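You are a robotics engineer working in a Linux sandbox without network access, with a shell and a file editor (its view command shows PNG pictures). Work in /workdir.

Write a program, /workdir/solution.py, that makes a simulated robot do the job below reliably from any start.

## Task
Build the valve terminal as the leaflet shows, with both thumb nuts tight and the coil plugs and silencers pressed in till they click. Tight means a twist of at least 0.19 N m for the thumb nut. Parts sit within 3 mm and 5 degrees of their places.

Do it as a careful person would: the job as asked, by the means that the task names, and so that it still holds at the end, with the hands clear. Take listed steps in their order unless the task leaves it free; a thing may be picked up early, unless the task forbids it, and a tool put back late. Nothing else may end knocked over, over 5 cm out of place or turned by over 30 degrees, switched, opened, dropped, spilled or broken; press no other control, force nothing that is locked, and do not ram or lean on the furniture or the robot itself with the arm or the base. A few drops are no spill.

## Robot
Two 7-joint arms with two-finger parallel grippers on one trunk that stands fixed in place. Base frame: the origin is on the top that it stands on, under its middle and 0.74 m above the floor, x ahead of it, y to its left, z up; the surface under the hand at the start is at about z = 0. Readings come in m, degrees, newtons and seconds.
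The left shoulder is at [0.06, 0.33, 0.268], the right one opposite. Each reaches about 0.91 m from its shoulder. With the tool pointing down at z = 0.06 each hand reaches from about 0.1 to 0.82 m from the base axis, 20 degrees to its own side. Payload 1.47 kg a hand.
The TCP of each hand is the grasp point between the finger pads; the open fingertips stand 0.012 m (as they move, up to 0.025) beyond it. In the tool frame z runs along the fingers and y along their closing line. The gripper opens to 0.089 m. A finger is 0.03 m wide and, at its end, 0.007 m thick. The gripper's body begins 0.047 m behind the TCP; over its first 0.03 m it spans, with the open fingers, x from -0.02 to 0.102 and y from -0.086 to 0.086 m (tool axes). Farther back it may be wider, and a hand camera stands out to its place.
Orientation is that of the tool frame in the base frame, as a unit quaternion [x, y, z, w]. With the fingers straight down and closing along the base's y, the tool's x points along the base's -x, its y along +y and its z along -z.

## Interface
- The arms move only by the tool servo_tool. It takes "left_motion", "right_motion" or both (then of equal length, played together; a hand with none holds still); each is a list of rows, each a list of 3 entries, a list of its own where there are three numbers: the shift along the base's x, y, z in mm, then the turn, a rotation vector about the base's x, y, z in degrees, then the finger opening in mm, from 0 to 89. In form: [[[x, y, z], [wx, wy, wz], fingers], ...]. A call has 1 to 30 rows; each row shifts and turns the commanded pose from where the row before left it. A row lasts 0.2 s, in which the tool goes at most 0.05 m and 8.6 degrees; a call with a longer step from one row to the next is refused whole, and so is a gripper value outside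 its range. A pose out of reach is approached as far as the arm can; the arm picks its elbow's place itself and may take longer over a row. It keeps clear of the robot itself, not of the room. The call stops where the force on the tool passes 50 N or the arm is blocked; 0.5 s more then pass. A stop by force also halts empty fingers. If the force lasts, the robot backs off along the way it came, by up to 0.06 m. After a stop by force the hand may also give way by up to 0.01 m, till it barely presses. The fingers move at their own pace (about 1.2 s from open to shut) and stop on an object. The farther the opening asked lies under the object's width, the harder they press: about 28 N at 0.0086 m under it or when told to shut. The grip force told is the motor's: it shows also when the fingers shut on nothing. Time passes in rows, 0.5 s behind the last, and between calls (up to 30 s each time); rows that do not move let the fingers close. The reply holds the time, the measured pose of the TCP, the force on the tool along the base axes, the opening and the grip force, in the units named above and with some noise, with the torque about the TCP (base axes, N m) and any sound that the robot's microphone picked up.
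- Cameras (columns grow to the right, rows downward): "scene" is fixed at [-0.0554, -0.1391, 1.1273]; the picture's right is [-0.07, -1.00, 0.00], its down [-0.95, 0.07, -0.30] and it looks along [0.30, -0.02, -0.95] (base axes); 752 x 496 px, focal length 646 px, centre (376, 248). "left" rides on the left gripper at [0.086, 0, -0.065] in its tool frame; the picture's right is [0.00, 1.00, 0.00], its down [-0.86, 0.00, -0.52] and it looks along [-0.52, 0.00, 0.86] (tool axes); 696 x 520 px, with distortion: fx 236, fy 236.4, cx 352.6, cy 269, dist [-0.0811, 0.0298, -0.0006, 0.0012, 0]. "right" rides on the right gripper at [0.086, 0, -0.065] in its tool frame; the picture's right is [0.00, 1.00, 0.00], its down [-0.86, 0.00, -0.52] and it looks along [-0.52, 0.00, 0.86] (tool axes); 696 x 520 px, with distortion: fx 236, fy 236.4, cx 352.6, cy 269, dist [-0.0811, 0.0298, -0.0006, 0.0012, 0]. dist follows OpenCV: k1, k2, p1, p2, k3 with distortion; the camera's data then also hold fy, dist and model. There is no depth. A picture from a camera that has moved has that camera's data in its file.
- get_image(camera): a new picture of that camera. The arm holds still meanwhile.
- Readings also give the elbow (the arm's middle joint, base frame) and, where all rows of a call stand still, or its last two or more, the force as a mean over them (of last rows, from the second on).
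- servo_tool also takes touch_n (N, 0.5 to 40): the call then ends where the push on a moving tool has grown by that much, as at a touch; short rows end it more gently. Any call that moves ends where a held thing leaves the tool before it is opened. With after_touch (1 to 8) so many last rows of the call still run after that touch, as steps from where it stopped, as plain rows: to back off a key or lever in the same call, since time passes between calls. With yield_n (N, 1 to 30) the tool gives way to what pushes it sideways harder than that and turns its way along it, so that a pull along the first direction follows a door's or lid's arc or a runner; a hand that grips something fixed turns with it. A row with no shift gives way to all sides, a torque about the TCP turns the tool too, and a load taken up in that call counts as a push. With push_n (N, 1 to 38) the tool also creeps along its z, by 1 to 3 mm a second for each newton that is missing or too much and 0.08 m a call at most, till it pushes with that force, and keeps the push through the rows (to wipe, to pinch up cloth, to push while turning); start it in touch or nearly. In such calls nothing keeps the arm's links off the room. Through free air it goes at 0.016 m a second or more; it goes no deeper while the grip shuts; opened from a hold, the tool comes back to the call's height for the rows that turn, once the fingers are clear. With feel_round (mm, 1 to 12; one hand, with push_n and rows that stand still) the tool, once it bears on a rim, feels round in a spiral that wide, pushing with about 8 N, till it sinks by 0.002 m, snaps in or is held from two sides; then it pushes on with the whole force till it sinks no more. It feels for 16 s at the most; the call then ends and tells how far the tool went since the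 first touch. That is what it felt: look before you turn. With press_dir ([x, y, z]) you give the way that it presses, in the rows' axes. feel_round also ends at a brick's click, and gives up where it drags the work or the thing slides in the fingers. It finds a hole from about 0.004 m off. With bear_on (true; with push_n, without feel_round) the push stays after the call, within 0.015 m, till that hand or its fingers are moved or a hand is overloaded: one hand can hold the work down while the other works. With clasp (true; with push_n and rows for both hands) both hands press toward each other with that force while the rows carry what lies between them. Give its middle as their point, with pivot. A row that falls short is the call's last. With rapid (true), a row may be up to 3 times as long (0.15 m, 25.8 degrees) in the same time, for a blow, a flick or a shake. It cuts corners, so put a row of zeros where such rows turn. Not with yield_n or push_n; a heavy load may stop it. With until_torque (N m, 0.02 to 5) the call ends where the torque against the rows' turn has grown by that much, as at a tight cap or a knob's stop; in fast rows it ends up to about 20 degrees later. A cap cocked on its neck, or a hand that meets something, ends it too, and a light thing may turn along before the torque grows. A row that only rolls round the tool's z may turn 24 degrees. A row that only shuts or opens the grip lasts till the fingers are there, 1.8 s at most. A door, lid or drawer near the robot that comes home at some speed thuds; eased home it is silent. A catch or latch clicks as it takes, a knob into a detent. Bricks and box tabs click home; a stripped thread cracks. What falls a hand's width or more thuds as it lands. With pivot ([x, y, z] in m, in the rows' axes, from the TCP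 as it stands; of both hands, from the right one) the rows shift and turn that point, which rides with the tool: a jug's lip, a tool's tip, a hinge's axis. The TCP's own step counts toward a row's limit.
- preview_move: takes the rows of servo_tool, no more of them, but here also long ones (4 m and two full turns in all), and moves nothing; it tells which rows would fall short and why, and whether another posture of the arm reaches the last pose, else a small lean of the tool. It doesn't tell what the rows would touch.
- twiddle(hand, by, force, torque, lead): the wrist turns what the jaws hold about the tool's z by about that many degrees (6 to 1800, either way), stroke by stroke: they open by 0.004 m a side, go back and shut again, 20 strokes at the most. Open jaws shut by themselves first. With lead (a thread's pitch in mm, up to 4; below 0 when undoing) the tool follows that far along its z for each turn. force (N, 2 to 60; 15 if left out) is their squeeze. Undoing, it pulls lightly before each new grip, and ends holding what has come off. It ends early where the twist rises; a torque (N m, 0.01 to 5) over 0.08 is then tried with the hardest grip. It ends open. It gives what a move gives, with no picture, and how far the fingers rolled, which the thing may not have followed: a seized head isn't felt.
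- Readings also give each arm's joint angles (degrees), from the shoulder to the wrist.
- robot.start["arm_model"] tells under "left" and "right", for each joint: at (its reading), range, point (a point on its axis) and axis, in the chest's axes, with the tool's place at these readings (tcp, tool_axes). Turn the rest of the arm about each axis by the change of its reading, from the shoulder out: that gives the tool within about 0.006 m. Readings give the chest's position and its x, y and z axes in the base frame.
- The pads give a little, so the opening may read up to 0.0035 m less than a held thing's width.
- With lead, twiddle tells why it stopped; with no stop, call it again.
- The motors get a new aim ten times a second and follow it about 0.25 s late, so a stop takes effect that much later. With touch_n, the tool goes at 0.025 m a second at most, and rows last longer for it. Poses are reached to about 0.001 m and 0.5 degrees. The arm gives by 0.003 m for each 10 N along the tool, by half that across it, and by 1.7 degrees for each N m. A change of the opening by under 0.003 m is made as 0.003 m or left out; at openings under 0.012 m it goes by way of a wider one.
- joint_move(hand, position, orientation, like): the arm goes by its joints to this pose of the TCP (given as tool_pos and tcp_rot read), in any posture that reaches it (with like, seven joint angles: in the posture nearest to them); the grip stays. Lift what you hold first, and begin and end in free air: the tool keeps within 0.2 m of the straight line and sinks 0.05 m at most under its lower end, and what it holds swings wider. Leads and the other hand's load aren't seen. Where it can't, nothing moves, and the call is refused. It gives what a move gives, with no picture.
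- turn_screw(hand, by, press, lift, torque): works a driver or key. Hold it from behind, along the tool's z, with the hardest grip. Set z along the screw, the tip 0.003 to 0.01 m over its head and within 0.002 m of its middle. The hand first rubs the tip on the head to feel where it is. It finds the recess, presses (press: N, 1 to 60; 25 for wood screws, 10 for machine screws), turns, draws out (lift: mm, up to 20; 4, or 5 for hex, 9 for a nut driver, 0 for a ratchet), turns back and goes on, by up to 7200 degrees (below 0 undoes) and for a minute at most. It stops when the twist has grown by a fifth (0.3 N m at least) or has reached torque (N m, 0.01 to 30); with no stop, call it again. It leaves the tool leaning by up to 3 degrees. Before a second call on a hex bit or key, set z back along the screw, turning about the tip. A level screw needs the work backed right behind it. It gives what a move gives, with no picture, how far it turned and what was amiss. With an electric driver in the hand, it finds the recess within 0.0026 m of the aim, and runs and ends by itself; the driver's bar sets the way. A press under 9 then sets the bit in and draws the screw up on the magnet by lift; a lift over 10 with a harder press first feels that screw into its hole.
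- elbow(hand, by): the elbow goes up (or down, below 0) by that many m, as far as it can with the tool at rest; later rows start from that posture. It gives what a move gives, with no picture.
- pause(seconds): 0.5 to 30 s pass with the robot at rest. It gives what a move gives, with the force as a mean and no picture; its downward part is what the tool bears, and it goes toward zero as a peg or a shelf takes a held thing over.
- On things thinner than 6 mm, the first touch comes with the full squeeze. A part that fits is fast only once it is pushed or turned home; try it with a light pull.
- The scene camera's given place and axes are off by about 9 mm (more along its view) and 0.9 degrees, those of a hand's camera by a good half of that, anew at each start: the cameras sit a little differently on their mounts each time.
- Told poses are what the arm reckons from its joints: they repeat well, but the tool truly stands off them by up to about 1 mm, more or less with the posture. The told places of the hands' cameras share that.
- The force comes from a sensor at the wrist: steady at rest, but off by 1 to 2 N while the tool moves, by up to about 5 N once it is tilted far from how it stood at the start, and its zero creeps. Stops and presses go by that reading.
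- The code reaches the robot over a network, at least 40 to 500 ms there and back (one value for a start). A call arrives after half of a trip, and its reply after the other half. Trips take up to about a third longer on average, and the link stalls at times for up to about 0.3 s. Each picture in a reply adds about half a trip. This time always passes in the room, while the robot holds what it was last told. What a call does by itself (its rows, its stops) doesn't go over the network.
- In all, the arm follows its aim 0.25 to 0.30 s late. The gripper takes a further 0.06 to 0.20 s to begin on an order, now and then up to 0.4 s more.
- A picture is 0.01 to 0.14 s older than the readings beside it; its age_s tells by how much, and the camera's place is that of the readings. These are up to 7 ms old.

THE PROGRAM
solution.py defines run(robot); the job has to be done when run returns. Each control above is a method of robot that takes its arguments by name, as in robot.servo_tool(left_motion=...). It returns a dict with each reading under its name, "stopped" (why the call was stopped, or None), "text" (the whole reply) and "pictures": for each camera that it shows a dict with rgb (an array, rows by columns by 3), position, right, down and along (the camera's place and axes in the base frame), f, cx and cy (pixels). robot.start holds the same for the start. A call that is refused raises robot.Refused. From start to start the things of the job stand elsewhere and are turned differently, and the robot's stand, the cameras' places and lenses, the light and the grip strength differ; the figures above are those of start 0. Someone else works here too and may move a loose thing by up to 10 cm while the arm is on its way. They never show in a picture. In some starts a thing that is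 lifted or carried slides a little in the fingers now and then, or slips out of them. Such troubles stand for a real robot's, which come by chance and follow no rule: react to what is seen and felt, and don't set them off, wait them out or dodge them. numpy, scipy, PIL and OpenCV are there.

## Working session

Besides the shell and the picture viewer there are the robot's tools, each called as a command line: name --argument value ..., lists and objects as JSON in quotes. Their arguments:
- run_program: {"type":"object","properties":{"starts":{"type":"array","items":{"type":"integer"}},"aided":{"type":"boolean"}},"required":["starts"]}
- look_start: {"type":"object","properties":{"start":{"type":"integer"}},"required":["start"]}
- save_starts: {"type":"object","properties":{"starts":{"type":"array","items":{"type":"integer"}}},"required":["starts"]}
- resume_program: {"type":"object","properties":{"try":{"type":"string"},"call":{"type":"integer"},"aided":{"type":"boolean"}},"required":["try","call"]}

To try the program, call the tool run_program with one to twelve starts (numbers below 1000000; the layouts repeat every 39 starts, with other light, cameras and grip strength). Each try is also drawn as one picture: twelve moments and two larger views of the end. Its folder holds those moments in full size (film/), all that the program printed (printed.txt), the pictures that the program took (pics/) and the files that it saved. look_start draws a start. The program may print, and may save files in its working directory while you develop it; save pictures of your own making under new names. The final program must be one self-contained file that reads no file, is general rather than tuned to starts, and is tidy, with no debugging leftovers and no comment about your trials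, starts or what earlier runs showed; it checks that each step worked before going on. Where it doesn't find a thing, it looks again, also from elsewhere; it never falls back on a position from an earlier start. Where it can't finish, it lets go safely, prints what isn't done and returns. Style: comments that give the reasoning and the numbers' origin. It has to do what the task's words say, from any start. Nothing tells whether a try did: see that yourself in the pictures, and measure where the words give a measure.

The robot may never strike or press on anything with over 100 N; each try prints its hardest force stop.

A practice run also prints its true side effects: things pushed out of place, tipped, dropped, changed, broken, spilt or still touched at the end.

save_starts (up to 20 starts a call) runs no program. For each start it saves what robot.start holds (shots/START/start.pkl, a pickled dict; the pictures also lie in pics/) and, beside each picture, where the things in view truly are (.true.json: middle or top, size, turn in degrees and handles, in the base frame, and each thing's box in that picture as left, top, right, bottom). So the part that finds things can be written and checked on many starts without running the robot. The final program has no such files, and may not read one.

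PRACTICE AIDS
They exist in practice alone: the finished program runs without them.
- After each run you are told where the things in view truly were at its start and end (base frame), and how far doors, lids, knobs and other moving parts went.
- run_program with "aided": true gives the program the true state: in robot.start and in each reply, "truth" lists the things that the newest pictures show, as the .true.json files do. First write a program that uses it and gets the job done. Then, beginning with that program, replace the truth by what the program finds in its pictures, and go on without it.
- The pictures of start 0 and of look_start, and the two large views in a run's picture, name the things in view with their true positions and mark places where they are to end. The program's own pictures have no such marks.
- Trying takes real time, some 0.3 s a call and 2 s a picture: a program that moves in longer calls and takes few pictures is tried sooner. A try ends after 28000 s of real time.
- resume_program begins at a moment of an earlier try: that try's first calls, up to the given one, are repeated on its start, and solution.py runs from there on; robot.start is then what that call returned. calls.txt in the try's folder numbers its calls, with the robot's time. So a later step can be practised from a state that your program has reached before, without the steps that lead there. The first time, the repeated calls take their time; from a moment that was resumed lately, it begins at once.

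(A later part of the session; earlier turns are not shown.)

```bash
cd /workdir && wc -l src/*.py && cat src/68_reading.py src/70_lookout.py
```

```text
    91 src/00_head.py
   200 src/10_shapes.py
    61 src/20_parts.py
   144 src/30_robot.py
   150 src/40_vision.py
   133 src/45_evidence.py
   262 src/50_motion.py
   108 src/55_grasps.py
   226 src/60_plans.py
    84 src/65_manifold.py
   147 src/68_reading.py
   262 src/70_lookout.py
   173 src/80_handling.py
   315 src/90_job.py
  2356 total
# ---------------------------------------------------------------- finding parts in a picture

# The materials that betray a part on the table, the least patch of them (mm2) that counts, and the parts that may be behind it.
SEEDS = [(("red",), 150, [CLAMP]), (("blue",), 60, [BLUE]), (("orange", "brown", "brass"), 50, [COIL_PLUG, MUFFLER, THUMB]),
         (("light", "dark", "black"), 150, [WHITE, BLUE, BLANK, STAND])]
# The one material by which a part gives itself away on other ground than the table.
TELLTALE = {WHITE: "black", BLUE: "blue", BLANK: "black", CLAMP: "red", THUMB: "brass", COIL_PLUG: "orange", MUFFLER: "brown"}
ON_TABLE = stiffness((3, 3, 0.01, 0.01, 0.01, 8))


def refine(view, thing, cover, prior):
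    """Fits a thing to the edges, which may lie up to 2.2 mm off at first, and gives their support."""
    shape, reach = thing.kind.shape, max(2, 2.2 * view.scale(thing.middle))
    thing.pose = fit_pose(shape, thing.pose, [(view, cover)], prior, np.geomspace(reach, 1.5, 5))
    return support(shape, thing.pose, [(view, cover)])


def by_its_holes(thing, sights):
    """Turns the blanking block over, in thought, if its pin holes say so: nothing else tells its underside from its top."""
    spots = lattice(80) * 6

    def darkness(pose):
        total = 0.0
        for (view, cover), y in itertools.product(sights, PINS):
            points = apply(pose, np.column_stack([spots + (0, y), np.zeros(len(spots))]))
            hole, pixels = points.mean(0), view.pixels(points)
            wide_open = view.scale(hole) * (unit(hole - view.eye) @ pose[:3, 2]) > 0.35  # then it spans two pixels
            if wide_open and view.shows(pixels).all() and not cover.hide(view.eye, points).any():
                light = np.log(view.sample(view.rgb, pixels[None])[0].mean(1) + 5)
                # A hole is darker than the face round it by 0.45 to 2.2 in log brightness, grain by under 0.15.
                total += np.clip(np.median(light) - light[length(spots) < 2.5].min() - 0.28, -0.1, 0.3)
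        return total

    over = thing.pose @ shift(*2 * BLOCK.middle) @ turn(180 * Y)
    if thing.kind is BLANK and darkness(over) > darkness(thing.pose):
        thing.pose = over


def identify(evidence, patch, kinds, upset):
    """The part of one of these kinds, lying on the table, that best explains a patch, and its support.

    A part is taken to lie as it was laid out unless the picture clearly says otherwise or its kind is among the upset.
    """
    view, chance, found = evidence.view, np.random.default_rng(0), []
    for kind in kinds:
        shape = kind.shape
        for order, rest in enumerate(kind.rests):
            odds, count = (1, 400) if order == 0 else (0.95, 400) if kind in upset else (0.75, 120)
            # Each guess lays some point of the part, turned some way, on some pixel of the patch.
            guesses = np.column_stack([np.zeros((count, 2)), np.linspace(0, 360, count)])
            points = apply(planar(guesses) @ rest, chance.choice(shape.face_points, (count, 1)))[:, 0]
            rays = evidence.rays[chance.choice(patch, count)]
            guesses[:, :2] = (view.eye + rays * (points - view.eye)[:, 2:] / rays[:, 2:] - points)[:, :2]
            best, area = climb(lambda values: evidence.weigh(shape, planar(values) @ rest)[0], guesses,
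                               np.abs(rest[:3, :3]) @ shape.bounds.half, flips=True)
            found.append((odds * area, Thing(kind, planar(best[None])[0] @ rest)))
    found.sort(key=lambda each: -each[0])
    cover = Obstacles(evidence.posed)
    rivals = [(area, thing, refine(view, thing, cover, ON_TABLE)) for area, thing in found[:3] if area >= 0.7 * max(found[0][0], 0)]
    return max(rivals, key=lambda rival: rival[0] * (0.5 + rival[2]), default=(0, None, 0))[1:]


def reconcile(evidence, thing, backing, known):
    """Keeps what was known of a part that is found anew unless the picture says otherwise: it may not show the bar's ends."""
    view, shape, cover = evidence.view, thing.kind.shape, Obstacles(evidence.posed)
    for old in known:
        if old.kind is thing.kind and length(old.middle - thing.middle) < length(shape.bounds.half):
            kept = Thing(old.kind, old.pose)
            backings = np.array([refine(view, kept, cover, ON_TABLE), backing])
            merits = evidence.weigh(shape, np.array([kept.pose, thing.pose]))[0] * (0.5 + backings)
            if merits[0] > 0.96 * merits[1]:
                thing, backing = kept, backings[0]
    by_its_holes(thing, [(view, cover)])
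    return thing, backing


def detect(evidence, wanted, upset, known):
    """The parts of the wanted kinds that a picture shows besides its known scene, the largest patches taken first."""
    found, tried = [], {colours: np.zeros(len(evidence.rays), bool) for colours, _, _ in SEEDS}
    for _ in range(24):
        patches = [(area, patch, colours, kinds) for colours, least, kinds in SEEDS if wanted.intersection(kinds)
                   for area, patch in evidence.patches(colours) if area > least and tried[colours][patch].mean() < 0.5]
        if not patches:
            break
        _, patch, colours, kinds = max(patches, key=lambda each: each[0])
        tried[colours][patch] = True
        thing, backing = identify(evidence, patch, [kind for kind in kinds if kind in wanted], upset)
        if thing:
            thing, backing = reconcile(evidence, thing, backing, known)
            seen = evidence.appraise(thing.kind.shape, thing.pose)
            room = Obstacles(evidence.posed).clearance(carry(thing.pose, thing.kind.spheres))
            # True parts fit by 0.4 to 0.85 with a support of 0.5 to 1; shadows and slivers of other things fail in one of these.
            if min(seen.fit / 0.25, backing / 0.4, (seen.fit + backing) / 0.9, seen.share / 0.4) > 1 and room > -4:
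                thing.sharpness, thing.trust = seen.sharpness, seen.fit + backing + min(seen.sharpness, 1)
                evidence.paint(thing.solids)
                found.append(thing)
    return found


def laid_flat(kind, pose):
    """The pose of the rest on the table that a pose is close to, or None."""
    ups = (np.array(kind.rests)[:, None] @ kind.twins).reshape(-1, 4, 4)[:, 2]
    up, middle = ups[(ups[:, :3] @ pose[2, :3]).argmax()], apply(pose, kind.shape.middle)
    lean, height = np.cross(pose[:3, :3] @ up[:3], Z), up @ np.append(kind.shape.middle, 1)
    if length(lean) > 0.45 or abs(middle[2] - height) > 6:
        return None
    flat = turn(np.degrees(np.arcsin(length(lean))) * unit(lean)) @ pose
    return shift(*(np.append(middle[:2], height) - apply(flat, kind.shape.middle))) @ flat


def reconstruct(evidences, kind, point):
    """The part of a kind that several pictures show round a point, however it lies and on whatever; None if they show none."""
    shape, scene, chance = kind.shape, Obstacles(evidences[0].posed), np.random.default_rng(0)
    sights = [(evidence.view, Obstacles(evidence.posed)) for evidence in evidences]
    # The part lies where the pictures' patches of its colours meet.
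    cells = point * (1, 1, 0) + np.mgrid[-68:69:4, -68:69:4, 4:130:4].reshape(3, -1).T
    votes = sum(np.max([evidence.judge(apply(inverse(evidence.view.pose), cells), colour)[1] for colour in set(shape.face_colours)], 0)
                for evidence in evidences).reshape(35, 35, -1)
    cells = cells[np.argsort(-uniform_filter(votes, 3).ravel())[:100]]
    skin = np.column_stack([shape.edge_points, np.zeros(len(shape.edge_points))])[::len(shape.edge_points) // 120]

    def merit(poses):
        """What a pose explains, less for each mm by which it floats or is sunk into something."""
        explained, _, whole = np.sum([evidence.weigh(shape, poses) for evidence in evidences], 0)
        return explained - 0.04 * whole * np.maximum(0, np.abs(scene.clearance(carry(poses, skin), 8)) - 1)

    found = []
    for rest in kind.rests + [np.eye(4)]:
        centred = shift(*-apply(rest, shape.middle)) @ rest
        guesses = np.column_stack([np.zeros((400, 2)), np.linspace(0, 360, 400),
                                   chance.normal(0, 25, (400, 2)) * chance.random((400, 1)) ** 2, np.zeros(400)])
        guesses[:, [0, 1, 5]] = chance.choice(cells, 400) - 0.7 * apply(spatial(guesses) @ centred, chance.choice(shape.face_points, (400, 1)))[:, 0]
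        best, area = climb(lambda values: merit(spatial(values) @ centred), guesses,
                           np.abs(rest[:3, :3]) @ shape.bounds.half, np.geomspace(4, 0.6, 14), flips=True)
        found.append((area, spatial(best[None])[0] @ centred))
    poses = [fit_pose(shape, pose, sights, stiffness((2, 2, 2, 6, 6, 6)), (3, 3, 2, 2, 1.5, 1.5))
             for _, pose in sorted(found, key=lambda each: -each[0])[:3]]
    flats = [fit_pose(shape, flat, sights, ON_TABLE, (2, 2, 1.5, 1.5)) for pose in poses if (flat := laid_flat(kind, pose)) is not None]
    backings, merits = np.array([support(shape, pose, sights) for pose in poses + flats]), merit(np.array(poses + flats))
    # A pose that is free in all six ways fits better by chance alone, and needs something besides the table to lean on.
    propped = Obstacles(evidences[0].posed[1:]).clearance(carry(np.array(poses), skin)) < 2.5
    best = (merits * (0.5 + backings) * np.append(np.where(propped, 0.85, 0.65), np.ones(len(flats)))).argmax()
    thing = Thing(kind, (poses + flats)[best])
    by_its_holes(thing, sights)
    _, judged, whole = np.sum([evidence.weigh(shape, thing.pose[None]) for evidence in evidences], 0)[:, 0]
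    thing.sharpness, fit = np.inf, merits[best] / max(judged, 1)
    return thing if min(fit / 0.15, backings[best] / 0.35, (fit + backings[best]) / 0.8, judged / whole / 0.25) > 1 else None
# ---------------------------------------------------------------- looking about

Viewpoint = namedtuple("Viewpoint", "cost arm joints tool")
Clue = namedtuple("Clue", "weight kind point")  # a place worth studying for a missing part
GRID = np.stack(np.meshgrid(np.arange(-600.0, 601, 20), np.arange(-370.0, 401, 20), [8.0]), -1)[:, :, 0]  # over the table


class Lookout:
    """Takes the pictures, and keeps what the bench knows in step with them."""

    def __init__(self, bench):
        self.bench, self.rig = bench, bench.rig
        self.sightings, self.sheets, self.latest = [], [], None
        self.upset = set()  # kinds of which a part may have fallen over
        self.clues, self.followed, self.last_loss = [], [], 0 * Z
        self.doubt = np.ones(GRID.shape[:2])  # how much it is worth looking at each cell of the grid

    def viewpoints(self, arm, point, height, ahead):
        """From all round, easy postures with the fingers down that have a point this far below and ahead of the camera."""
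        space, mount = self.bench.space(arm, parked=True), arm.camera.told_mount
        place = shift(-ahead, 0, height) @ DOWN @ shift(*-mount[:3, 3])
        tools = np.array([shift(*point) @ turn(yaw * Z) @ place for yaw in range(0, 360, 30)])
        found = []
        for tool in tools[space.for_hand(tools, hand_spheres(WIDEST), FLOOR - MARGIN) > MARGIN + 2]:
            eye = (tool @ mount)[:3, 3]
            if not any(solids.hide(eye, point[None])[0] for solids in (space.room, space.column)):
                joints, cost = arm.reach([tool], space) or (None, np.inf)
                if cost < AWKWARD:  # the arm that is out already saves parking it
                    found.append(Viewpoint(cost + 10 * (not self.rig.other(arm).parked), arm, joints, tool))
        return found

    def visit(self, options, cost=lambda option: option.cost):
        """Takes a picture from the best viewpoint that the arm gets to; gives the view, or None."""
        for option in sorted(options, key=cost)[:4]:
            try:
                self.bench.send(option.arm, option.joints, opening=WIDEST)
                return option.arm.look()
            except Setback:
                continue
        return None

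    # ------------------------------------------------ the fixed scene

    def sight(self, view):
        """Measures the manifold in a picture and adjusts it, and the cameras, to all measures so far."""
        if sighting := sight_manifold(view, self.bench.manifold):
            self.sightings.append(sighting)
            self.bench.manifold = calibrate([arm.camera for arm in self.rig.arms], self.sightings)

    def begin(self):
        """Finds the manifold, has each camera see it from all sides to learn where that camera sits, and reads these views."""
        bench, views = self.bench, [arm.view_of(self.rig.robot.start) for arm in self.rig.arms]
        for view in views:
            self.sight(view)
        if bench.manifold is None:
            self.seek_manifold()
        bench.fixtures = [(bench.manifold, solid) for solid in SURROUNDINGS]
        bench.fixtures += [(bench.manifold @ pose, solid) for pose, solid in LEAFLET_ZONE]
        for arm in self.rig.arms:
            arm.choose_parking(bench.space(arm, parked=True))
        for arm in self.rig.arms[::-1]:
            options = [option for x in (-45, 45) for option in self.viewpoints(arm, apply(bench.manifold, (x, 0, 45)), 210, 100)]
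            for _ in range(7):
                if sum(sighting.view.camera is arm.camera for sighting in self.sightings) > 3:
                    break
                taken = np.array([view.tool for view in views if view.camera is arm.camera])

                def sameness(option):
                    steps = difference(taken, np.broadcast_to(option.tool, taken.shape))
                    return option.cost - (0.1 * length(steps[:, :2]).clip(0, 150) + 0.6 * length(steps[:, 3:]).clip(0, 70)).min()

                if view := self.visit(options, sameness):
                    views.append(view)
                    self.sight(view)
        self.find_leaflet(views)
        for view in views[2:]:
            self.observe(view)

    def seek_manifold(self):
        """Looks for the manifold from well above the leaflet, over the middle of each arm's reach."""
        for arm, y, yaw in itertools.product(self.rig.arms, (0, 150, -150), (0, 40, -40)):
            tool = shift(300, y, 400) @ turn(yaw * Z) @ DOWN
            posture = arm.reach([tool], self.bench.space(arm, parked=True))
            if view := posture and self.visit([Viewpoint(posture.cost, arm, posture.joints, tool)]):
                self.sight(view)
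            if self.bench.manifold is not None:
                return
        raise Setback("the manifold is nowhere to be seen")

    def find_leaflet(self, views):
        """Fits the leaflet to where paper hides the table, and keeps the arms off its true place from then on."""
        bench, samples = self.bench, []
        for view in views:
            evidence = self.evidence(view, [])
            pixels = np.flatnonzero(evidence.colours == TABLE_TOP)[::17]
            gains = evidence.gain(evidence.coarse_tones.reshape(-1, 3)[pixels], LIGHT, TABLE_TOP)
            samples.append((view.eye, evidence.rays[pixels], gains))

        def paper(values):
            tents = [Obstacles(leaflet(pose)[1:]) for pose in bench.manifold @ planar(values)]
            return np.array([sum(gains[tent.cast(eye, rays)[1] >= 0].sum() for eye, rays, gains in samples) for tent in tents])

        guesses = np.array(list(itertools.product(range(-150, 151, 60), range(215, 320, 25), range(-16, 17, 8))), float)
        best, _ = climb(paper, guesses, np.array([210, 100]), steps=(10, 6, 4, 3, 2, 1))
        self.sheets = leaflet(bench.manifold @ planar(best[None])[0], grown=8)
        bench.fixtures = [(bench.manifold, solid) for solid in SURROUNDINGS] + self.sheets

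    # ------------------------------------------------ the parts

    def scene(self, things):
        """What a camera has before it besides its own hand, the table first: the fixed scene, the robot, and these things."""
        posed = [(self.bench.manifold, solid) for solid in [TABLE] + MANIFOLD.solids] + self.sheets
        return posed + self.bench.body + [solid for thing in things for solid in thing.solids]

    def evidence(self, view, things):
        return Evidence(view, self.scene(things) + view.hand(2.5))

    def cover(self, view, thing, grown):
        """All that may hide a part in a picture."""
        return Obstacles(self.scene(other for other in self.bench.things if other is not thing) + view.hand(grown))

    def covered(self, camera, tool, opening=WIDEST):
        """Which cells of the grid a camera sees from this pose of its hand, near enough to be sure of a plug."""
        eye, cells = tool @ camera.mount, apply(self.bench.manifold, GRID.reshape(-1, 3))
        seen = camera.shows(camera.pixels(apply(inverse(eye), cells)), 15) & (length(cells - eye[:3, 3]) < 450)
        cover = Obstacles(self.scene(self.bench.things) + hand_in_view(tool, opening, 2.5))
        seen[seen] = ~cover.hide(eye[:3, 3], cells[seen], grown=3)
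        return seen.reshape(GRID.shape[:2])

    def observe(self, view):
        """Reads a picture: a part that it gainsays, or shows much better than before, is found anew."""
        things, self.latest = self.bench.things, view
        evidence, doubted = self.evidence(view, [thing for thing in things if thing.fitted]), {}
        for thing in sorted((thing for thing in things if not thing.fitted), key=lambda thing: length(thing.middle - view.eye)):
            seen = evidence.appraise(thing.kind.shape, thing.pose)
            judged = seen.share > 0.4 and length(thing.middle - view.eye) < FARTHEST - 60
            if judged and (seen.fit < 0.1 or seen.sharpness > 1.25 * thing.sharpness):
                doubted[thing] = seen.fit
            else:
                evidence.paint(thing.solids)
        wanted = {kind for kind in KINDS if sum(thing.kind is kind and thing.fitted for thing in things) < kind.count}
        fresh = detect(evidence, wanted, self.upset, doubted)
        taken = Obstacles(solid for thing in fresh for solid in thing.solids)
        for thing, fit in doubted.items():
            if fit < 0 or taken.clearance(carry(thing.pose, thing.kind.spheres)) < -3:
                things.remove(thing)
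                self.suspect(thing.middle, 0.3 * (fit < 0))
        for thing in fresh:
            same = [old for old in doubted if old.kind is thing.kind and np.less(thing.gap_to(old.pose), (6, 20)).all()]
            thing.unsure = same[0].unsure if same else thing.kind in self.upset
        things += fresh
        for kind in KINDS:  # where there seem to be too many, the least sure are old places or illusions
            ranked = sorted((thing for thing in things if thing.kind is kind),
                            key=lambda thing: -thing.trust - 9 * thing.fitted - 4 * thing.studied - 0.5 * (thing in fresh))
            for thing in ranked[kind.count:]:
                things.remove(thing)
        self.doubt[self.covered(view.camera, view.tool, view.opening)] *= 0.15
        for kind in filter(self.bench.missing, self.upset):
            for area, patch in evidence.patches([TELLTALE[kind]], anywhere=True):
                point = view.eye + unit(evidence.rays[patch].mean(0)) * (np.median(evidence.depth.ravel()[patch]) - 15)
                self.clues.append(Clue(min(area, 400) / (100 + length(point - self.last_loss)), kind, point))

    def confirm(self, view, thing):
        """Whether a picture shows a part within a few mm of where it is thought to be; its pose is refined on the way."""
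        return refine(view, thing, self.cover(view, thing, 0), stiffness((1.5, 1.5, 0.3, 0.2, 0.2, 3))) > 0.33

    def miss(self, kind, point):
        """Notes that a part was lost at a point; falling, it may have pushed others."""
        for thing in self.bench.things:
            if length(thing.middle - point) < 200 and not thing.studied:
                thing.sharpness = 0
        self.upset.add(kind)
        self.suspect(point, 3)
        self.clues, self.followed, self.last_loss = [Clue(0, kind, point)], [], point

    def suspect(self, point, weight=1.0):
        """Makes the next search begin round this point."""
        self.doubt += weight * np.exp(-0.5 * (length((apply(self.bench.manifold, GRID) - point)[..., :2]) / 90) ** 2)

    def search(self):
        """Takes and reads one more picture, of the part of the table that is most in doubt."""
        bench, cells = self.bench, apply(self.bench.manifold, GRID)
        body = Obstacles(self.scene(bench.things)[1:])
        free = body.clearance(np.dstack([cells, np.zeros(cells.shape[:2])])[..., None, :]) > 8
        # Parts are laid out within reach, and seldom behind the leaflet or at the table's rim.
        worth = free * np.exp(-(length(GRID[..., :2] / (560, 330)) / 1.1) ** 4)
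        for _ in range(8):
            most = cv2.GaussianBlur(self.doubt * worth, (0, 0), 3) * free
            point = cells.reshape(-1, 3)[most.argmax()]
            options = [option for arm in self.rig.arms for height, ahead in ((250, 70), (230, 210))
                       for option in self.viewpoints(arm, point, height, ahead)]
            stake = (self.doubt * worth * (length(cells - point) < 300)).sum()
            view = self.visit(options, lambda option: option.cost
                              - 80 * (self.doubt * worth)[self.covered(option.arm.camera, option.tool)].sum() / stake)
            self.doubt[length(cells - point) < 70] *= 0.3
            if view:
                return self.observe(view)
        raise Setback("the arms find no place to look from")

    def survey(self):
        """Looks about till the whole kit is known, so that no hand comes down on a part unseen."""
        for _ in range(10):
            if any(map(self.bench.missing, KINDS)):
                self.search()

    def find(self, kind):
        """The loose parts of a kind; one that is missing is searched for first, as it may lie in the way."""
        for count in range(32):
            if not self.bench.missing(kind):
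                break
            if count == 7:  # the terminal itself has the best hiding places
                self.upset.add(kind)
                self.clues += [Clue(0, kind, apply(self.bench.manifold, (x, 0, 70))) for x in (0, -130, 130)]
            clues = [clue for clue in self.clues if clue.kind is kind and all(length(clue.point - point) > 45 for point in self.followed)]
            if clues and count % 2 == 0:
                self.followed.append(max(clues, key=lambda clue: clue.weight).point)
                self.study(kind, self.followed[-1])
            else:
                self.search()
        if not self.bench.loose(kind):
            raise Setback(f"no {kind.name} is to be found")
        return self.bench.loose(kind)

    def study(self, kind, point):
        """Takes pictures of a point from three sides, and finds the part of a kind that is missing or unsure there."""
        options = [option for arm in self.rig.arms for height, ahead in ((165, 70), (160, 135), (240, 120))
                   for option in self.viewpoints(arm, point, height, ahead)]
        views, close = [], [self.latest] if length(self.latest.eye - point) < 200 else []

        def sameness(option):
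            line = (option.tool @ option.arm.camera.mount)[:3, 3] - point
            apart = min([length(unit(line) - unit(view.eye - point)) for view in views] + [0.9])
            return option.cost + 0.15 * length(line) - 80 * apart + 15 * bool(views and option.arm.camera is not views[-1].camera)

        for _ in range(3):
            if view := self.visit(options, sameness):
                views.append(view)
                self.observe(view)
        # What single pictures have made of it gives way to what they show together.
        guesses = [thing for thing in self.bench.loose(kind) if thing.unsure and length((thing.middle - point)[:2]) < 60]
        guess = min(guesses, key=lambda thing: length(thing.middle - point), default=None)
        others = [thing for thing in self.bench.things if thing is not guess]
        if views and (guess or self.bench.missing(kind)):
            if found := reconstruct([self.evidence(view, others) for view in views + close], kind, guess.middle if guess else point):
                self.bench.things[:] = others + [found]
        if guess:
            guess.sharpness, guess.unsure = 0, False

    def inspect(self, thing):
        """Looks closely at a part that is unsure, or was only seen from afar; tells whether it did."""
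        point = np.append(thing.middle[:2], apply(thing.pose, thing.kind.shape.edge_points)[:, 2].max() + 3)
        if thing.unsure:
            self.study(thing.kind, point)
            return True
        if thing.sharpness > 0.7 or thing.inspected:
            return False
        thing.inspected = True
        for height, ahead in ((165, 70), (190, 150), (260, 60)):
            if view := self.visit([option for arm in self.rig.arms for option in self.viewpoints(arm, point, height, ahead)]):
                self.observe(view)
                return True
        return False
```

```bash
cd /workdir && cat src/80_handling.py
```

```text
# ---------------------------------------------------------------- picking up and putting down

class Hold:
    """A part between an arm's fingers, with its pose in the tool's frame."""

    def __init__(self, thing, move):
        self.thing, self.move, self.arm, self.shape = thing, move, move.arm, thing.kind.shape
        # Closing, the fingers centre the part and square it up; along their faces it stays as it lay.
        to_middle = shift(*self.shape.middle)
        planned = inverse(move.grasp.tool) @ to_middle
        step = difference(planned, inverse(self.arm.tool) @ thing.pose @ to_middle) * (1, 0, 1, 0, 1, 0)
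        self.pose = moved(planned, step) @ inverse(to_middle)

    @property
    def lost(self):
        return self.arm.opening < self.move.grasp.width - 4.5  # the pads give by up to 3.5

    def measure(self, view):
        """Finds the part in the fingers, where it may have slid downward and outward, and gives its edges' support."""
        cover, slide = Obstacles(view.hand(0)), unit(view.tool[:3, 2] - Z)
        axes = frame(np.cross(view.tool[:3, 1], slide), view.tool[:3, 1], slide, 0 * Z)
        # The camera lies in the plane that a part can swivel in, so only the long bar shows a swivel.
        swivels = (0, -4, 4) if self.thing.kind is CLAMP else (0,)
        guesses = [shift(*(slid * slide)) @ view.tool @ turn(angle * Y) @ self.pose for slid in (0, 2, 4.5) for angle in swivels]
        fits = [best_fit(view, self.shape, some, cover, stiffness((0.05, 0.5, 0.5, 0.1, 0.05 + max(swivels), 0.1), axes))
                for some in (guesses[:1], guesses)]
        pose, backing = fits[int(fits[1][1] > fits[0][1] + 0.1)]
        self.pose = inverse(view.tool) @ pose
        self.arm.load = carry(self.pose, self.thing.kind.spheres)
        return backing


class Hands:
    """Takes parts from the table and puts them back on it."""

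    def __init__(self, lookout):
        self.lookout, self.bench = lookout, lookout.bench
        self.hold = None

    def look_again(self, arm, thing):
        """Finds a part anew in this arm's picture, and gives it as it now lies; it has to be about where it was."""
        view = arm.look()
        if thing.studied and self.lookout.confirm(view, thing):
            return thing
        thing.sharpness = 0
        self.lookout.observe(view)
        near = [other for other in self.bench.loose(thing.kind) if length(other.middle - thing.middle) < 20]
        if not near:
            raise Setback(f"the {thing.kind.name} is no longer there")
        return min(near, key=lambda other: length(other.middle - thing.middle))

    def approach(self, arm, access, tool):
        """Takes an empty hand over a pose of the tool."""
        with self.bench.barring(arm, tool):
            self.bench.send(arm, access.joints, access.opening)

    def pick(self, thing, move):
        """Takes a part and lifts it into free air."""
        bench, arm, kind, grasp = self.bench, move.arm, thing.kind, move.grasp
        self.approach(arm, move.pick, move.pick.pose @ grasp.tool)
        thing = self.look_again(arm, thing)
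        pose = kind.twin_near(thing.pose, move.pick.pose)
        access = bench.access(arm, bench.space(arm, thing), kind, grasp, pose[None], PICK_GAPS)
        if access is None or thing.gap_to(move.pick.pose)[1] > 20:
            raise Setback(f"the {kind.name} lies otherwise than it seemed")
        move, tool = move._replace(pick=access), pose @ grasp.tool
        if access.opening != move.pick.opening or abs(arm.asked - access.opening) > 0.5:
            arm.grip(access.opening)
        thing.sharpness, thing.unsure = 0, True  # should this fail, the part is to be read anew and studied
        with bench.barring(arm, tool):
            arm.go(access.hover)
            arm.go(raised(tool, LIFT), touch_n=8)
            arm.go(tool, pace=5, touch_n=8, rest=1)

        # Someone may have moved it meanwhile; if not, this closest look tells best how it will sit in the fingers.
        thing.pose = pose
        if not self.lookout.confirm(arm.look(), thing):
            raise Setback(f"the {kind.name} is not between the fingers")
        arm.grip(0)
        if abs(arm.opening - grasp.width + 1.5) > 3:
            arm.grip(access.opening)
            raise Setback(f"the fingers did not close on the {kind.name} as they should")
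        bench.things.remove(thing)
        self.hold = Hold(thing, move)
        arm.load = carry(self.hold.pose, kind.spheres)
        arm.go(raised(tool, LIFT), pace=12)
        arm.go(access.hover, pace=15)

    def carry_to(self, access):
        hold = self.hold
        try:
            self.bench.send(hold.arm, access.joints)
        except Setback:
            if not hold.lost:
                self.bench.barred.append((hold.arm.side, access.pose @ hold.move.grasp.tool))
            raise

    def let_go(self, opening):
        """Opens the fingers, and gives the part as it stays behind."""
        hold, self.hold = self.hold, None
        thing, hold.arm.load = Thing(hold.thing.kind, hold.arm.tool @ hold.pose), hold.arm.load[:0]
        self.bench.things.append(thing)
        hold.arm.grip(opening)
        return thing

    def set_down(self, access):
        """Puts the held part on the table, by touch."""
        hold, arm = self.hold, self.hold.arm
        self.carry_to(access)
        hold.measure(arm.look())
        # However the part sits in the fingers now, the hand keeps its planned tilt and only stops higher or lower.
        tool = access.pose @ hold.move.grasp.tool
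        planned, held = (apply(pose, hold.shape.edge_points)[:, 2].min() for pose in (access.pose, tool @ hold.pose))
        tool = raised(tool, max(planned - held, -1))
        arm.go(raised(tool, LIFT), touch_n=8)
        if not arm.servo(raised(tool, 6), pace=5, touch_n=5):  # a part that has swivelled far touches sooner
            arm.servo(raised(tool, -3), pace=1.5, touch_n=3)
        if hold.lost:
            raise Setback(f"the {hold.thing.kind.name} slipped")
        self.let_go(access.opening)
        self.lookout.upset.add(hold.thing.kind)
        self.withdraw(arm)
        self.lookout.observe(arm.look())

    def drag(self, thing, drag):
        """Slides a part over the table, pressing on it with the shut fingertips, whose pads grip better than the table does."""
        arm, was = drag.arm, thing.middle
        self.approach(arm, drag.access, drag.access.pose)
        thing = self.look_again(arm, thing)
        if length(thing.middle - was) > 4:
            raise Setback(f"the {thing.kind.name} lies otherwise than it seemed")
        tool = shift(*(thing.middle - was)) @ drag.access.pose
        with self.bench.barring(arm, tool):
            arm.go(raised(tool, LIFT), touch_n=8)
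            arm.go(raised(tool, 5), pace=5, touch_n=8)
        arm.servo(raised(tool, -8), pace=1.5, touch_n=3)
        arm.servo(raised(arm.aim, -1.5), rest=1)  # the arm gives, and so presses with some 5 N
        arm.servo(shift(*drag.way) @ arm.aim, pace=4, touch_n=15)
        thing.pose, thing.sharpness = shift(*((arm.tool - tool)[:3, 3] * (1, 1, 0))) @ thing.pose, 0
        self.lookout.upset.add(thing.kind)
        self.withdraw(arm)
        self.lookout.observe(arm.look())

    def withdraw(self, arm):
        """Takes a hand up into free air."""
        space, hand = self.bench.space(arm), hand_spheres(arm.opening)
        if space.for_hand(arm.tool[None], np.vstack([hand, arm.load]), FLOOR - MARGIN)[0] <= MARGIN:
            above = raised(arm.aim, LIFT)
            hover = space.way_up(above, hand, arm.load)
            arm.servo(above, pace=12)
            arm.servo(raised(above, 70) if hover is None else hover)

    def recover(self):
        """After a setback: puts down what is still held, frees the hands, and looks at where it happened."""
        hold = self.hold
        if hold and not hold.lost:
            self.withdraw(hold.arm)
            for access in self.bench.lodgings(hold.thing, hold.move):
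                with contextlib.suppress(Setback):
                    self.set_down(access)
                if not self.hold or hold.lost:
                    break
                self.withdraw(hold.arm)
            else:  # no way anywhere: down to whatever lies below, so that nothing falls
                hold.arm.servo(raised(hold.arm.aim, -hold.arm.aim[2, 3]), pace=3, touch_n=4)
                self.let_go(hold.arm.opening + 6).unsure = True
        if self.hold:
            self.lookout.miss(hold.thing.kind, np.minimum(hold.arm.tool[:3, 3], (np.inf, np.inf, 60)))
            self.hold, hold.arm.load = None, hold.arm.load[:0]
        for arm in self.bench.rig.arms:
            if not arm.parked:
                self.withdraw(arm)
                self.lookout.observe(arm.look())
```

```bash
cd /workdir && cat src/90_job.py
```

```text
# ---------------------------------------------------------------- the job

# A step of the leaflet: its part's place on the manifold, and three heights over that: from which the part slides on to it,
# at which it comes to rest (a nut on the thread's start, a push fit on its catch), and under which it is safe to let go.
Step = namedtuple("Step", "name kind place depth rest safe")
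BAR_FOOT, NUT_FOOT = DECK + 30, DECK + 40
# A valve that has swivelled by 4 degrees in the fingers stays 2 mm high till it is let go.
STEPS = [Step(f"{kind.name} in station {number}", kind, shift(STATIONS[number - 1], 0, DECK), 6, 0, 3.3)
         for number, kind in ((1, WHITE), (2, BLUE), (3, WHITE), (5, BLUE), (4, BLANK))]
STEPS += [Step("clamp bar", CLAMP, shift(0, STUDS[0][1], BAR_FOOT), STUD_TOP - BAR_FOOT + 1, 0, 3.5)]
STEPS += [Step(f"{side} thumb nut", THUMB, shift(x, y, NUT_FOOT), STUD_TOP - NUT_FOOT, 6, 8.8)
          for side, (x, y) in zip(("left", "right"), STUDS)]
STEPS += [Step(f"coil plug in station {number}", COIL_PLUG, shift(STATIONS[number - 1], COIL_Y, DECK + COIL_TOP), 7.5, 4, 5.9)
          for number in (1, 2, 3, 5)]
STEPS += [Step(f"{side} silencer", MUFFLER, shift(x, y, PORT_TOP - STEM), STEM, 1.5, 8.5) for side, (x, y) in zip(("left", "right"), PORTS)]

PUSH_FITS = (COIL_PLUG, MUFFLER)
NUTS = [step for step in STEPS if step.kind is THUMB]
Task = namedtuple("Task", "name action step")

PITCH = 1.0  # of the M6 studs
TIGHT = 0.26  # N m: the 0.19 that the task asks for, and a third more for the wrist's reading


@functools.lru_cache(maxsize=2)
def terminal(names):
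    """The manifold with the parts of these steps on it, as one shape."""
    parts = [solid._replace(centre=solid.centre + step.place[:3, 3]) for step in STEPS if step.name in names
             for solid in step.kind.shape.solids]
    return Shape("terminal", MANIFOLD.solids + parts, spacing=1.5)


class Job:
    """Goes through the leaflet's steps, and checks each."""

    def __init__(self, robot):
        self.rig = Rig(robot)
        self.bench = Bench(self.rig)
        self.lookout = Lookout(self.bench)
        self.hands = Hands(self.lookout)
        self.fitted = {}  # the things in place, by their steps' names
        self.tasks = []
        for step in STEPS:
            self.tasks.append(Task(f"fitting the {step.name}", self.install, step))
            if step.kind in PUSH_FITS:
                self.tasks.append(Task(f"pressing in the {step.name}", self.press_home, step))
            if step is NUTS[-1]:  # a nut tightened alone would lever the bar's other end up, so they take turns
                self.tasks += [Task(f"{verb} the {nut.name}", self.tighten, nut)
                               for verb, nut in zip(("tightening", "tightening", "retightening"), (step, *NUTS))]
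        self.done = set()  # the tasks' names
        self.setbacks = Counter()

    def left(self):
        return [task for task in self.tasks if task.name not in self.done]

    def build(self):
        self.lookout.begin()
        self.lookout.survey()
        for _ in range(8):
            if self.attempt(Task("making room", self.make_room, None)):
                break
        tries = Counter()
        while self.left():
            task = self.left()[0]
            tries[task.name] += 1
            if tries[task.name] > 30 or max(self.setbacks.values(), default=0) > 4:
                raise Setback(f"{task.name} does not succeed")
            if self.attempt(task):
                self.done.add(task.name)

    def attempt(self, task):
        """Has one go at a task, and clears up if that fails; tells whether the task is done."""
        try:
            return task.action(task.step)
        except Setback as setback:
            print(f"{task.name}: {setback}")
            self.setbacks[task.name, str(setback)] += 1
            self.hands.recover()
            return False

    def finish(self):
        """Lets go and takes both hands well away."""
        if self.bench.manifold is not None:
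            self.hands.recover()
            for arm in self.rig.arms:
                with contextlib.suppress(Setback):  # an arm that finds no way stays where it is, in free air
                    arm.travel(arm.parking, self.bench.space(arm))

    # ------------------------------------------------ getting a part to its place

    def make_room(self, _):
        """Moves one part that the growing terminal would hem in into the open; tells whether there was none."""
        bench, last = self.bench, {step.kind: index for index, step in enumerate(STEPS)}
        for thing in [thing for thing in bench.things if thing.kind in last]:
            later = [(bench.manifold @ step.place, solid) for step in STEPS[:last[thing.kind]] for solid in step.kind.shape.solids]
            near = Obstacles([(bench.manifold, SKYLINE)]).clearance(carry(thing.pose, thing.kind.spheres), 100) < 100
            if near and later and bench.hemmed_in(thing, later):
                if self.lookout.inspect(thing):
                    return False
                if self.shift(thing, bench.plan(thing, bench.manifold @ STEPS[last[thing.kind]].place, put_downs=(1,))):
                    return False
        return True

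    def shift(self, thing, move):
        """Puts a part down elsewhere by a move, or drags it if there is none; tells whether there was a way."""
        if move:
            self.hands.pick(thing, move)
            self.hands.set_down(move.place)
        elif move := self.bench.plan_drag(thing):
            self.hands.drag(thing, move)
        return bool(move)

    def install(self, step):
        """Makes one move towards a step; tells whether its part is in place now."""
        goal = self.bench.manifold @ step.place
        things = sorted(self.lookout.find(step.kind), key=lambda thing: length(thing.middle - goal[:3, 3]))
        for thing in things:
            if thing.unsure:
                self.lookout.inspect(thing)
                return False
            step_off = difference(goal, step.kind.twin_near(thing.pose, goal))
            # A part that was lost from sight may stand on its place after all; till it is made fast, it may lean there.
            if length(step_off[:2]) < 2.5 and -2.5 < step_off[2] < step.safe and length(step_off[3:5]) < (12 if step.rest else 3):
                return self.adopt(step, thing, step_off[2])
        # One that has fallen may lie in the others' way, and so goes first.
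        for thing, move in itertools.chain(self.choices([thing for thing in things if thing.studied], goal), self.choices(things, goal)):
            if self.lookout.inspect(thing):
                return False
            if move and move.fits:
                self.hands.pick(thing, move)
                return self.insert(step)
            if self.shift(thing, move):
                return False
        self.bench.barred.clear()
        raise Setback(f"there is no way to get hold of the {step.kind.name}")

    def choices(self, things, goal):
        """Parts with their first moves towards a goal: easy ones, then ones by way of the table, then with no move at all."""
        easy = [(thing, move) for thing in things if (move := self.bench.plan(thing, goal, (0,))) and move_cost(move) < AWKWARD]
        yield from sorted(easy, key=lambda choice: move_cost(choice[1]))
        yield from ((thing, move) for thing in things if (move := self.bench.plan(thing, goal)))
        yield from ((thing, None) for thing in things)

    def adopt(self, step, thing, height):
        """Books a part as standing on its place, this high over its seat."""
        thing.pose, thing.fitted, thing.height = self.bench.manifold @ step.place, True, height
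        self.fitted[step.name] = thing
        return True

    def manifold_in(self, view, step, extra=()):
        """The manifold's pose as this picture shows it round a step's place, which cancels the errors of arm and camera."""
        shape = terminal(frozenset(self.fitted) - {step.name}).around(step.place[:3, 3], 100 + step.kind.shape.bounds.half[0])
        loose = [solid for thing in self.bench.things if not thing.fitted for solid in thing.solids]
        cover = Obstacles(view.hand(1.5) + loose + list(extra))
        return fit_pose(shape, self.bench.manifold, [(view, cover)], stiffness((0.8, 0.8, 0.5, 0.15, 0.15, 0.15)), (5, 4, 3, 2, 1.5, 1.5))

    def aim(self, step):
        """The tool's pose that puts the held part in its place, from one picture that shows both."""
        hold, arm = self.hands.hold, self.hands.hold.arm
        view = arm.look()
        if hold.lost or hold.measure(view) < 0.3:
            raise Setback(f"the {step.kind.name} does not sit well in the fingers")
        manifold = self.manifold_in(view, step, [(view.tool @ hold.pose, solid) for solid in hold.shape.solids])
        tool = manifold @ inverse(self.bench.manifold) @ hold.move.place.pose @ inverse(hold.pose)
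        # The planned pose has room; one that makes up for a slide may not.
        way = np.array([raised(tool, height) for height in (0, 8, 16, 30)])
        if (self.bench.space(arm).for_hand(way, hand_spheres(hold.move.grasp.width)).min() < -1
                or length(difference(tool, hold.move.place.pose @ hold.move.grasp.tool)[3:]) > 20):
            raise Setback(f"the {step.kind.name} has slid too far in the fingers")
        return tool

    def insert(self, step):
        """Takes the held part to its place and makes it fast there."""
        hands, hold, arm = self.hands, self.hands.hold, self.hands.hold.arm
        self.rig.heard = ""
        hands.carry_to(hold.move.place)
        tool = self.aim(step)
        arm.go(raised(tool, max(LIFT, step.depth + 12)), touch_n=8)
        for _ in range(3):
            arm.go(raised(tool, step.depth + 8), touch_n=8, rest=1)
            tool = self.aim(step)
            arm.go(raised(tool, step.depth + 3), touch_n=8, rest=1)
            if self.seat(step, arm, tool):
                break
            if hold.lost:
                raise Setback(f"the {step.kind.name} slipped")
            arm.servo(raised(arm.aim, step.depth + 8 + tool[2, 3] - arm.aim[2, 3]), pace=8)
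        else:
            raise Setback(f"the {step.kind.name} does not go in")
        thing = hands.let_go(hold.move.place.opening)
        self.adopt(step, thing, arm.tool[2, 3] - tool[2, 3])
        if step.kind is THUMB:
            self.run_down(step, arm, tool)
        hands.withdraw(arm)
        if step.kind not in PUSH_FITS and abs(self.locate(step, arm)) > 2.5:  # a push fit is checked as it is pressed
            self.lose(step)
        return True

    def seat(self, step, arm, tool):
        """Lowers the part by touch and feels for its way in if it stands on a rim; tells whether it came to rest."""
        unloaded = arm.force
        arm.servo(raised(arm.aim, -step.depth - 8), pace=2, touch_n=5)
        if arm.tool[2, 3] - tool[2, 3] > step.rest + 1.5 and not self.hands.hold.lost:
            arm.servo(rest=3, push_n=8, feel_round=3, press_dir=[0, 0, -1])
            arm.relax(unloaded)
        off = (arm.tool - tool)[:3, 3]
        return not self.hands.hold.lost and length(off[:2]) < 4 and -3 < off[2] < step.safe

    def locate(self, step, arm):
        """Looks for a part that was let go on its place; gives how high it stands above its seat."""
        view, thing = arm.look(), self.fitted[step.name]
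        place = self.manifold_in(view, step) @ step.place
        guesses = [raised(place, height) for height in np.arange(0, step.depth + 2, 3)]
        pose, backing = best_fit(view, step.kind.shape, guesses, self.lookout.cover(view, thing, 1), stiffness((0.3, 0.3, 3, 0.5, 0.5, 0.5)))
        if backing < 0.45:
            self.lose(step)
        thing.height = pose[2, 3] - place[2, 3]
        return thing.height

    def lose(self, step):
        """Takes back a step whose part is not where it should be, so that the place is studied."""
        thing = self.fitted.pop(step.name)
        self.done -= {task.name for task in self.tasks if task.step is step}
        thing.pose, thing.fitted, thing.sharpness, thing.unsure = raised(thing.pose, thing.height), False, np.inf, True
        self.lookout.miss(step.kind, thing.middle)
        raise Setback(f"the {step.kind.name} is not seen on its place")

    # ------------------------------------------------ the nuts

    def twiddle(self, arm, degrees, **options):
        reply = self.rig.call("twiddle", hand=arm.side, by=degrees, force=15, lead=PITCH * np.sign(degrees), **options)
        arm.aim, arm.asked = arm.tool, arm.opening
        return reply

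    def grip_nut(self, arm, tool, height):
        """Brings the open fingers round a nut, however the wrist is rolled."""
        arm.go(shift(*(tool[:3, 3] + height * Z - arm.aim[:3, 3])) @ arm.aim, pace=5, touch_n=8, rest=1)

    def run_down(self, step, arm, tool):
        """Turns a nut down its stud till it is just clear of the bar."""
        for _ in range(6):
            height = self.locate(step, arm)
            if height < 0.9:
                return
            self.grip_nut(arm, tool, height)
            if self.twiddle(arm, max(90, 360 * min(height - 0.3, 4) / PITCH))["stopped"] and height < 5:
                return

    def come_over(self, step, grasps, gap):
        """Brings a hand plumb over a part on its place; gives the arm and the tool's pose for one of these grasps."""
        bench, thing = self.bench, self.fitted[step.name]
        options = [(access.cost + grasp.cost + 20 * arm.parked, arm, grasp, access) for arm in self.rig.arms for grasp in grasps
                   if (access := bench.access(arm, bench.space(arm, thing, parked=True), step.kind, grasp, thing.pose[None], (gap,)))]
        if not options:
            bench.barred.clear()
            raise Setback("neither hand gets at it")
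        _, arm, grasp, access = min(options, key=lambda option: option[0])
        self.hands.approach(arm, access, access.pose @ grasp.tool)
        tool = self.manifold_in(arm.look(), step, thing.solids) @ step.place @ grasp.tool
        with self.bench.barring(arm, tool):
            arm.go(raised(tool, LIFT), touch_n=8)
        return arm, tool

    def tighten(self, step):
        arm, tool = self.come_over(step, [THUMB.fitting[0]._replace(tool=twin @ THUMB.fitting[0].tool) for twin in THUMB.twins[::3]], 6)
        if self.fitted[step.name].height > 2.5:
            self.grip_nut(arm, tool, self.fitted[step.name].height)
            self.run_down(step, arm, tool)
        stalls = 0
        for _ in range(5):
            self.grip_nut(arm, tool, 1)
            reply = self.twiddle(arm, 720, torque=TIGHT)
            # It is tight once a fresh grip meets the whole torque at once, or a second grip meets it too.
            if "rose to the torque" in (reply["stopped"] or ""):
                stalls += 1 + (reply["fingers rolled"] < 45)
            if stalls > 1:
                self.hands.withdraw(arm)
                return True
        raise Setback("it does not get tight")

    # ------------------------------------------------ the push fits

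    def press_home(self, step):
        """Presses a plug or silencer in with the shut fingertips, which unlike a grip leave it free to line itself up."""
        top = 2 * step.kind.shape.middle
        arm, tool = self.come_over(step, pinch(top, -Z, X, 0) + pinch(top, -Z, Y, 0), 0)
        for force in (22, 30, 36):  # push fits take up to 30 N
            # The fingertips have to meet its top between these heights.
            if arm.servo(raised(tool, step.safe + 3), pace=3, touch_n=6) or not arm.servo(raised(tool, -7), pace=2, touch_n=3):
                self.lose(step)
            arm.press(force, yield_n=2)
            if clicked := "snap" in self.rig.heard:
                break
        height = arm.tool[2, 3] - tool[2, 3]
        self.hands.withdraw(arm)
        if height < (2.5 if clicked else 1.5):
            return True
        # It has jammed askew; a squeeze from either side sets it upright.
        for closing in X, Y:
            arm, tool = self.come_over(step, pinch(top - 14 * Z, -Z, closing, step.kind.fitting[0].width), 3)
            arm.go(raised(tool, height), pace=5, touch_n=8, rest=1)
            opening = arm.asked
            arm.grip(0)
            arm.grip(opening)
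            self.hands.withdraw(arm)
        raise Setback(f"it stays {height:.1f} mm high")


def run(robot):
    job = Job(robot)
    try:
        job.build()
    except Setback as setback:
        print(f"Stopped: {setback}. Not done: {', '.join(task.name for task in job.left())}.")
    job.finish()
```

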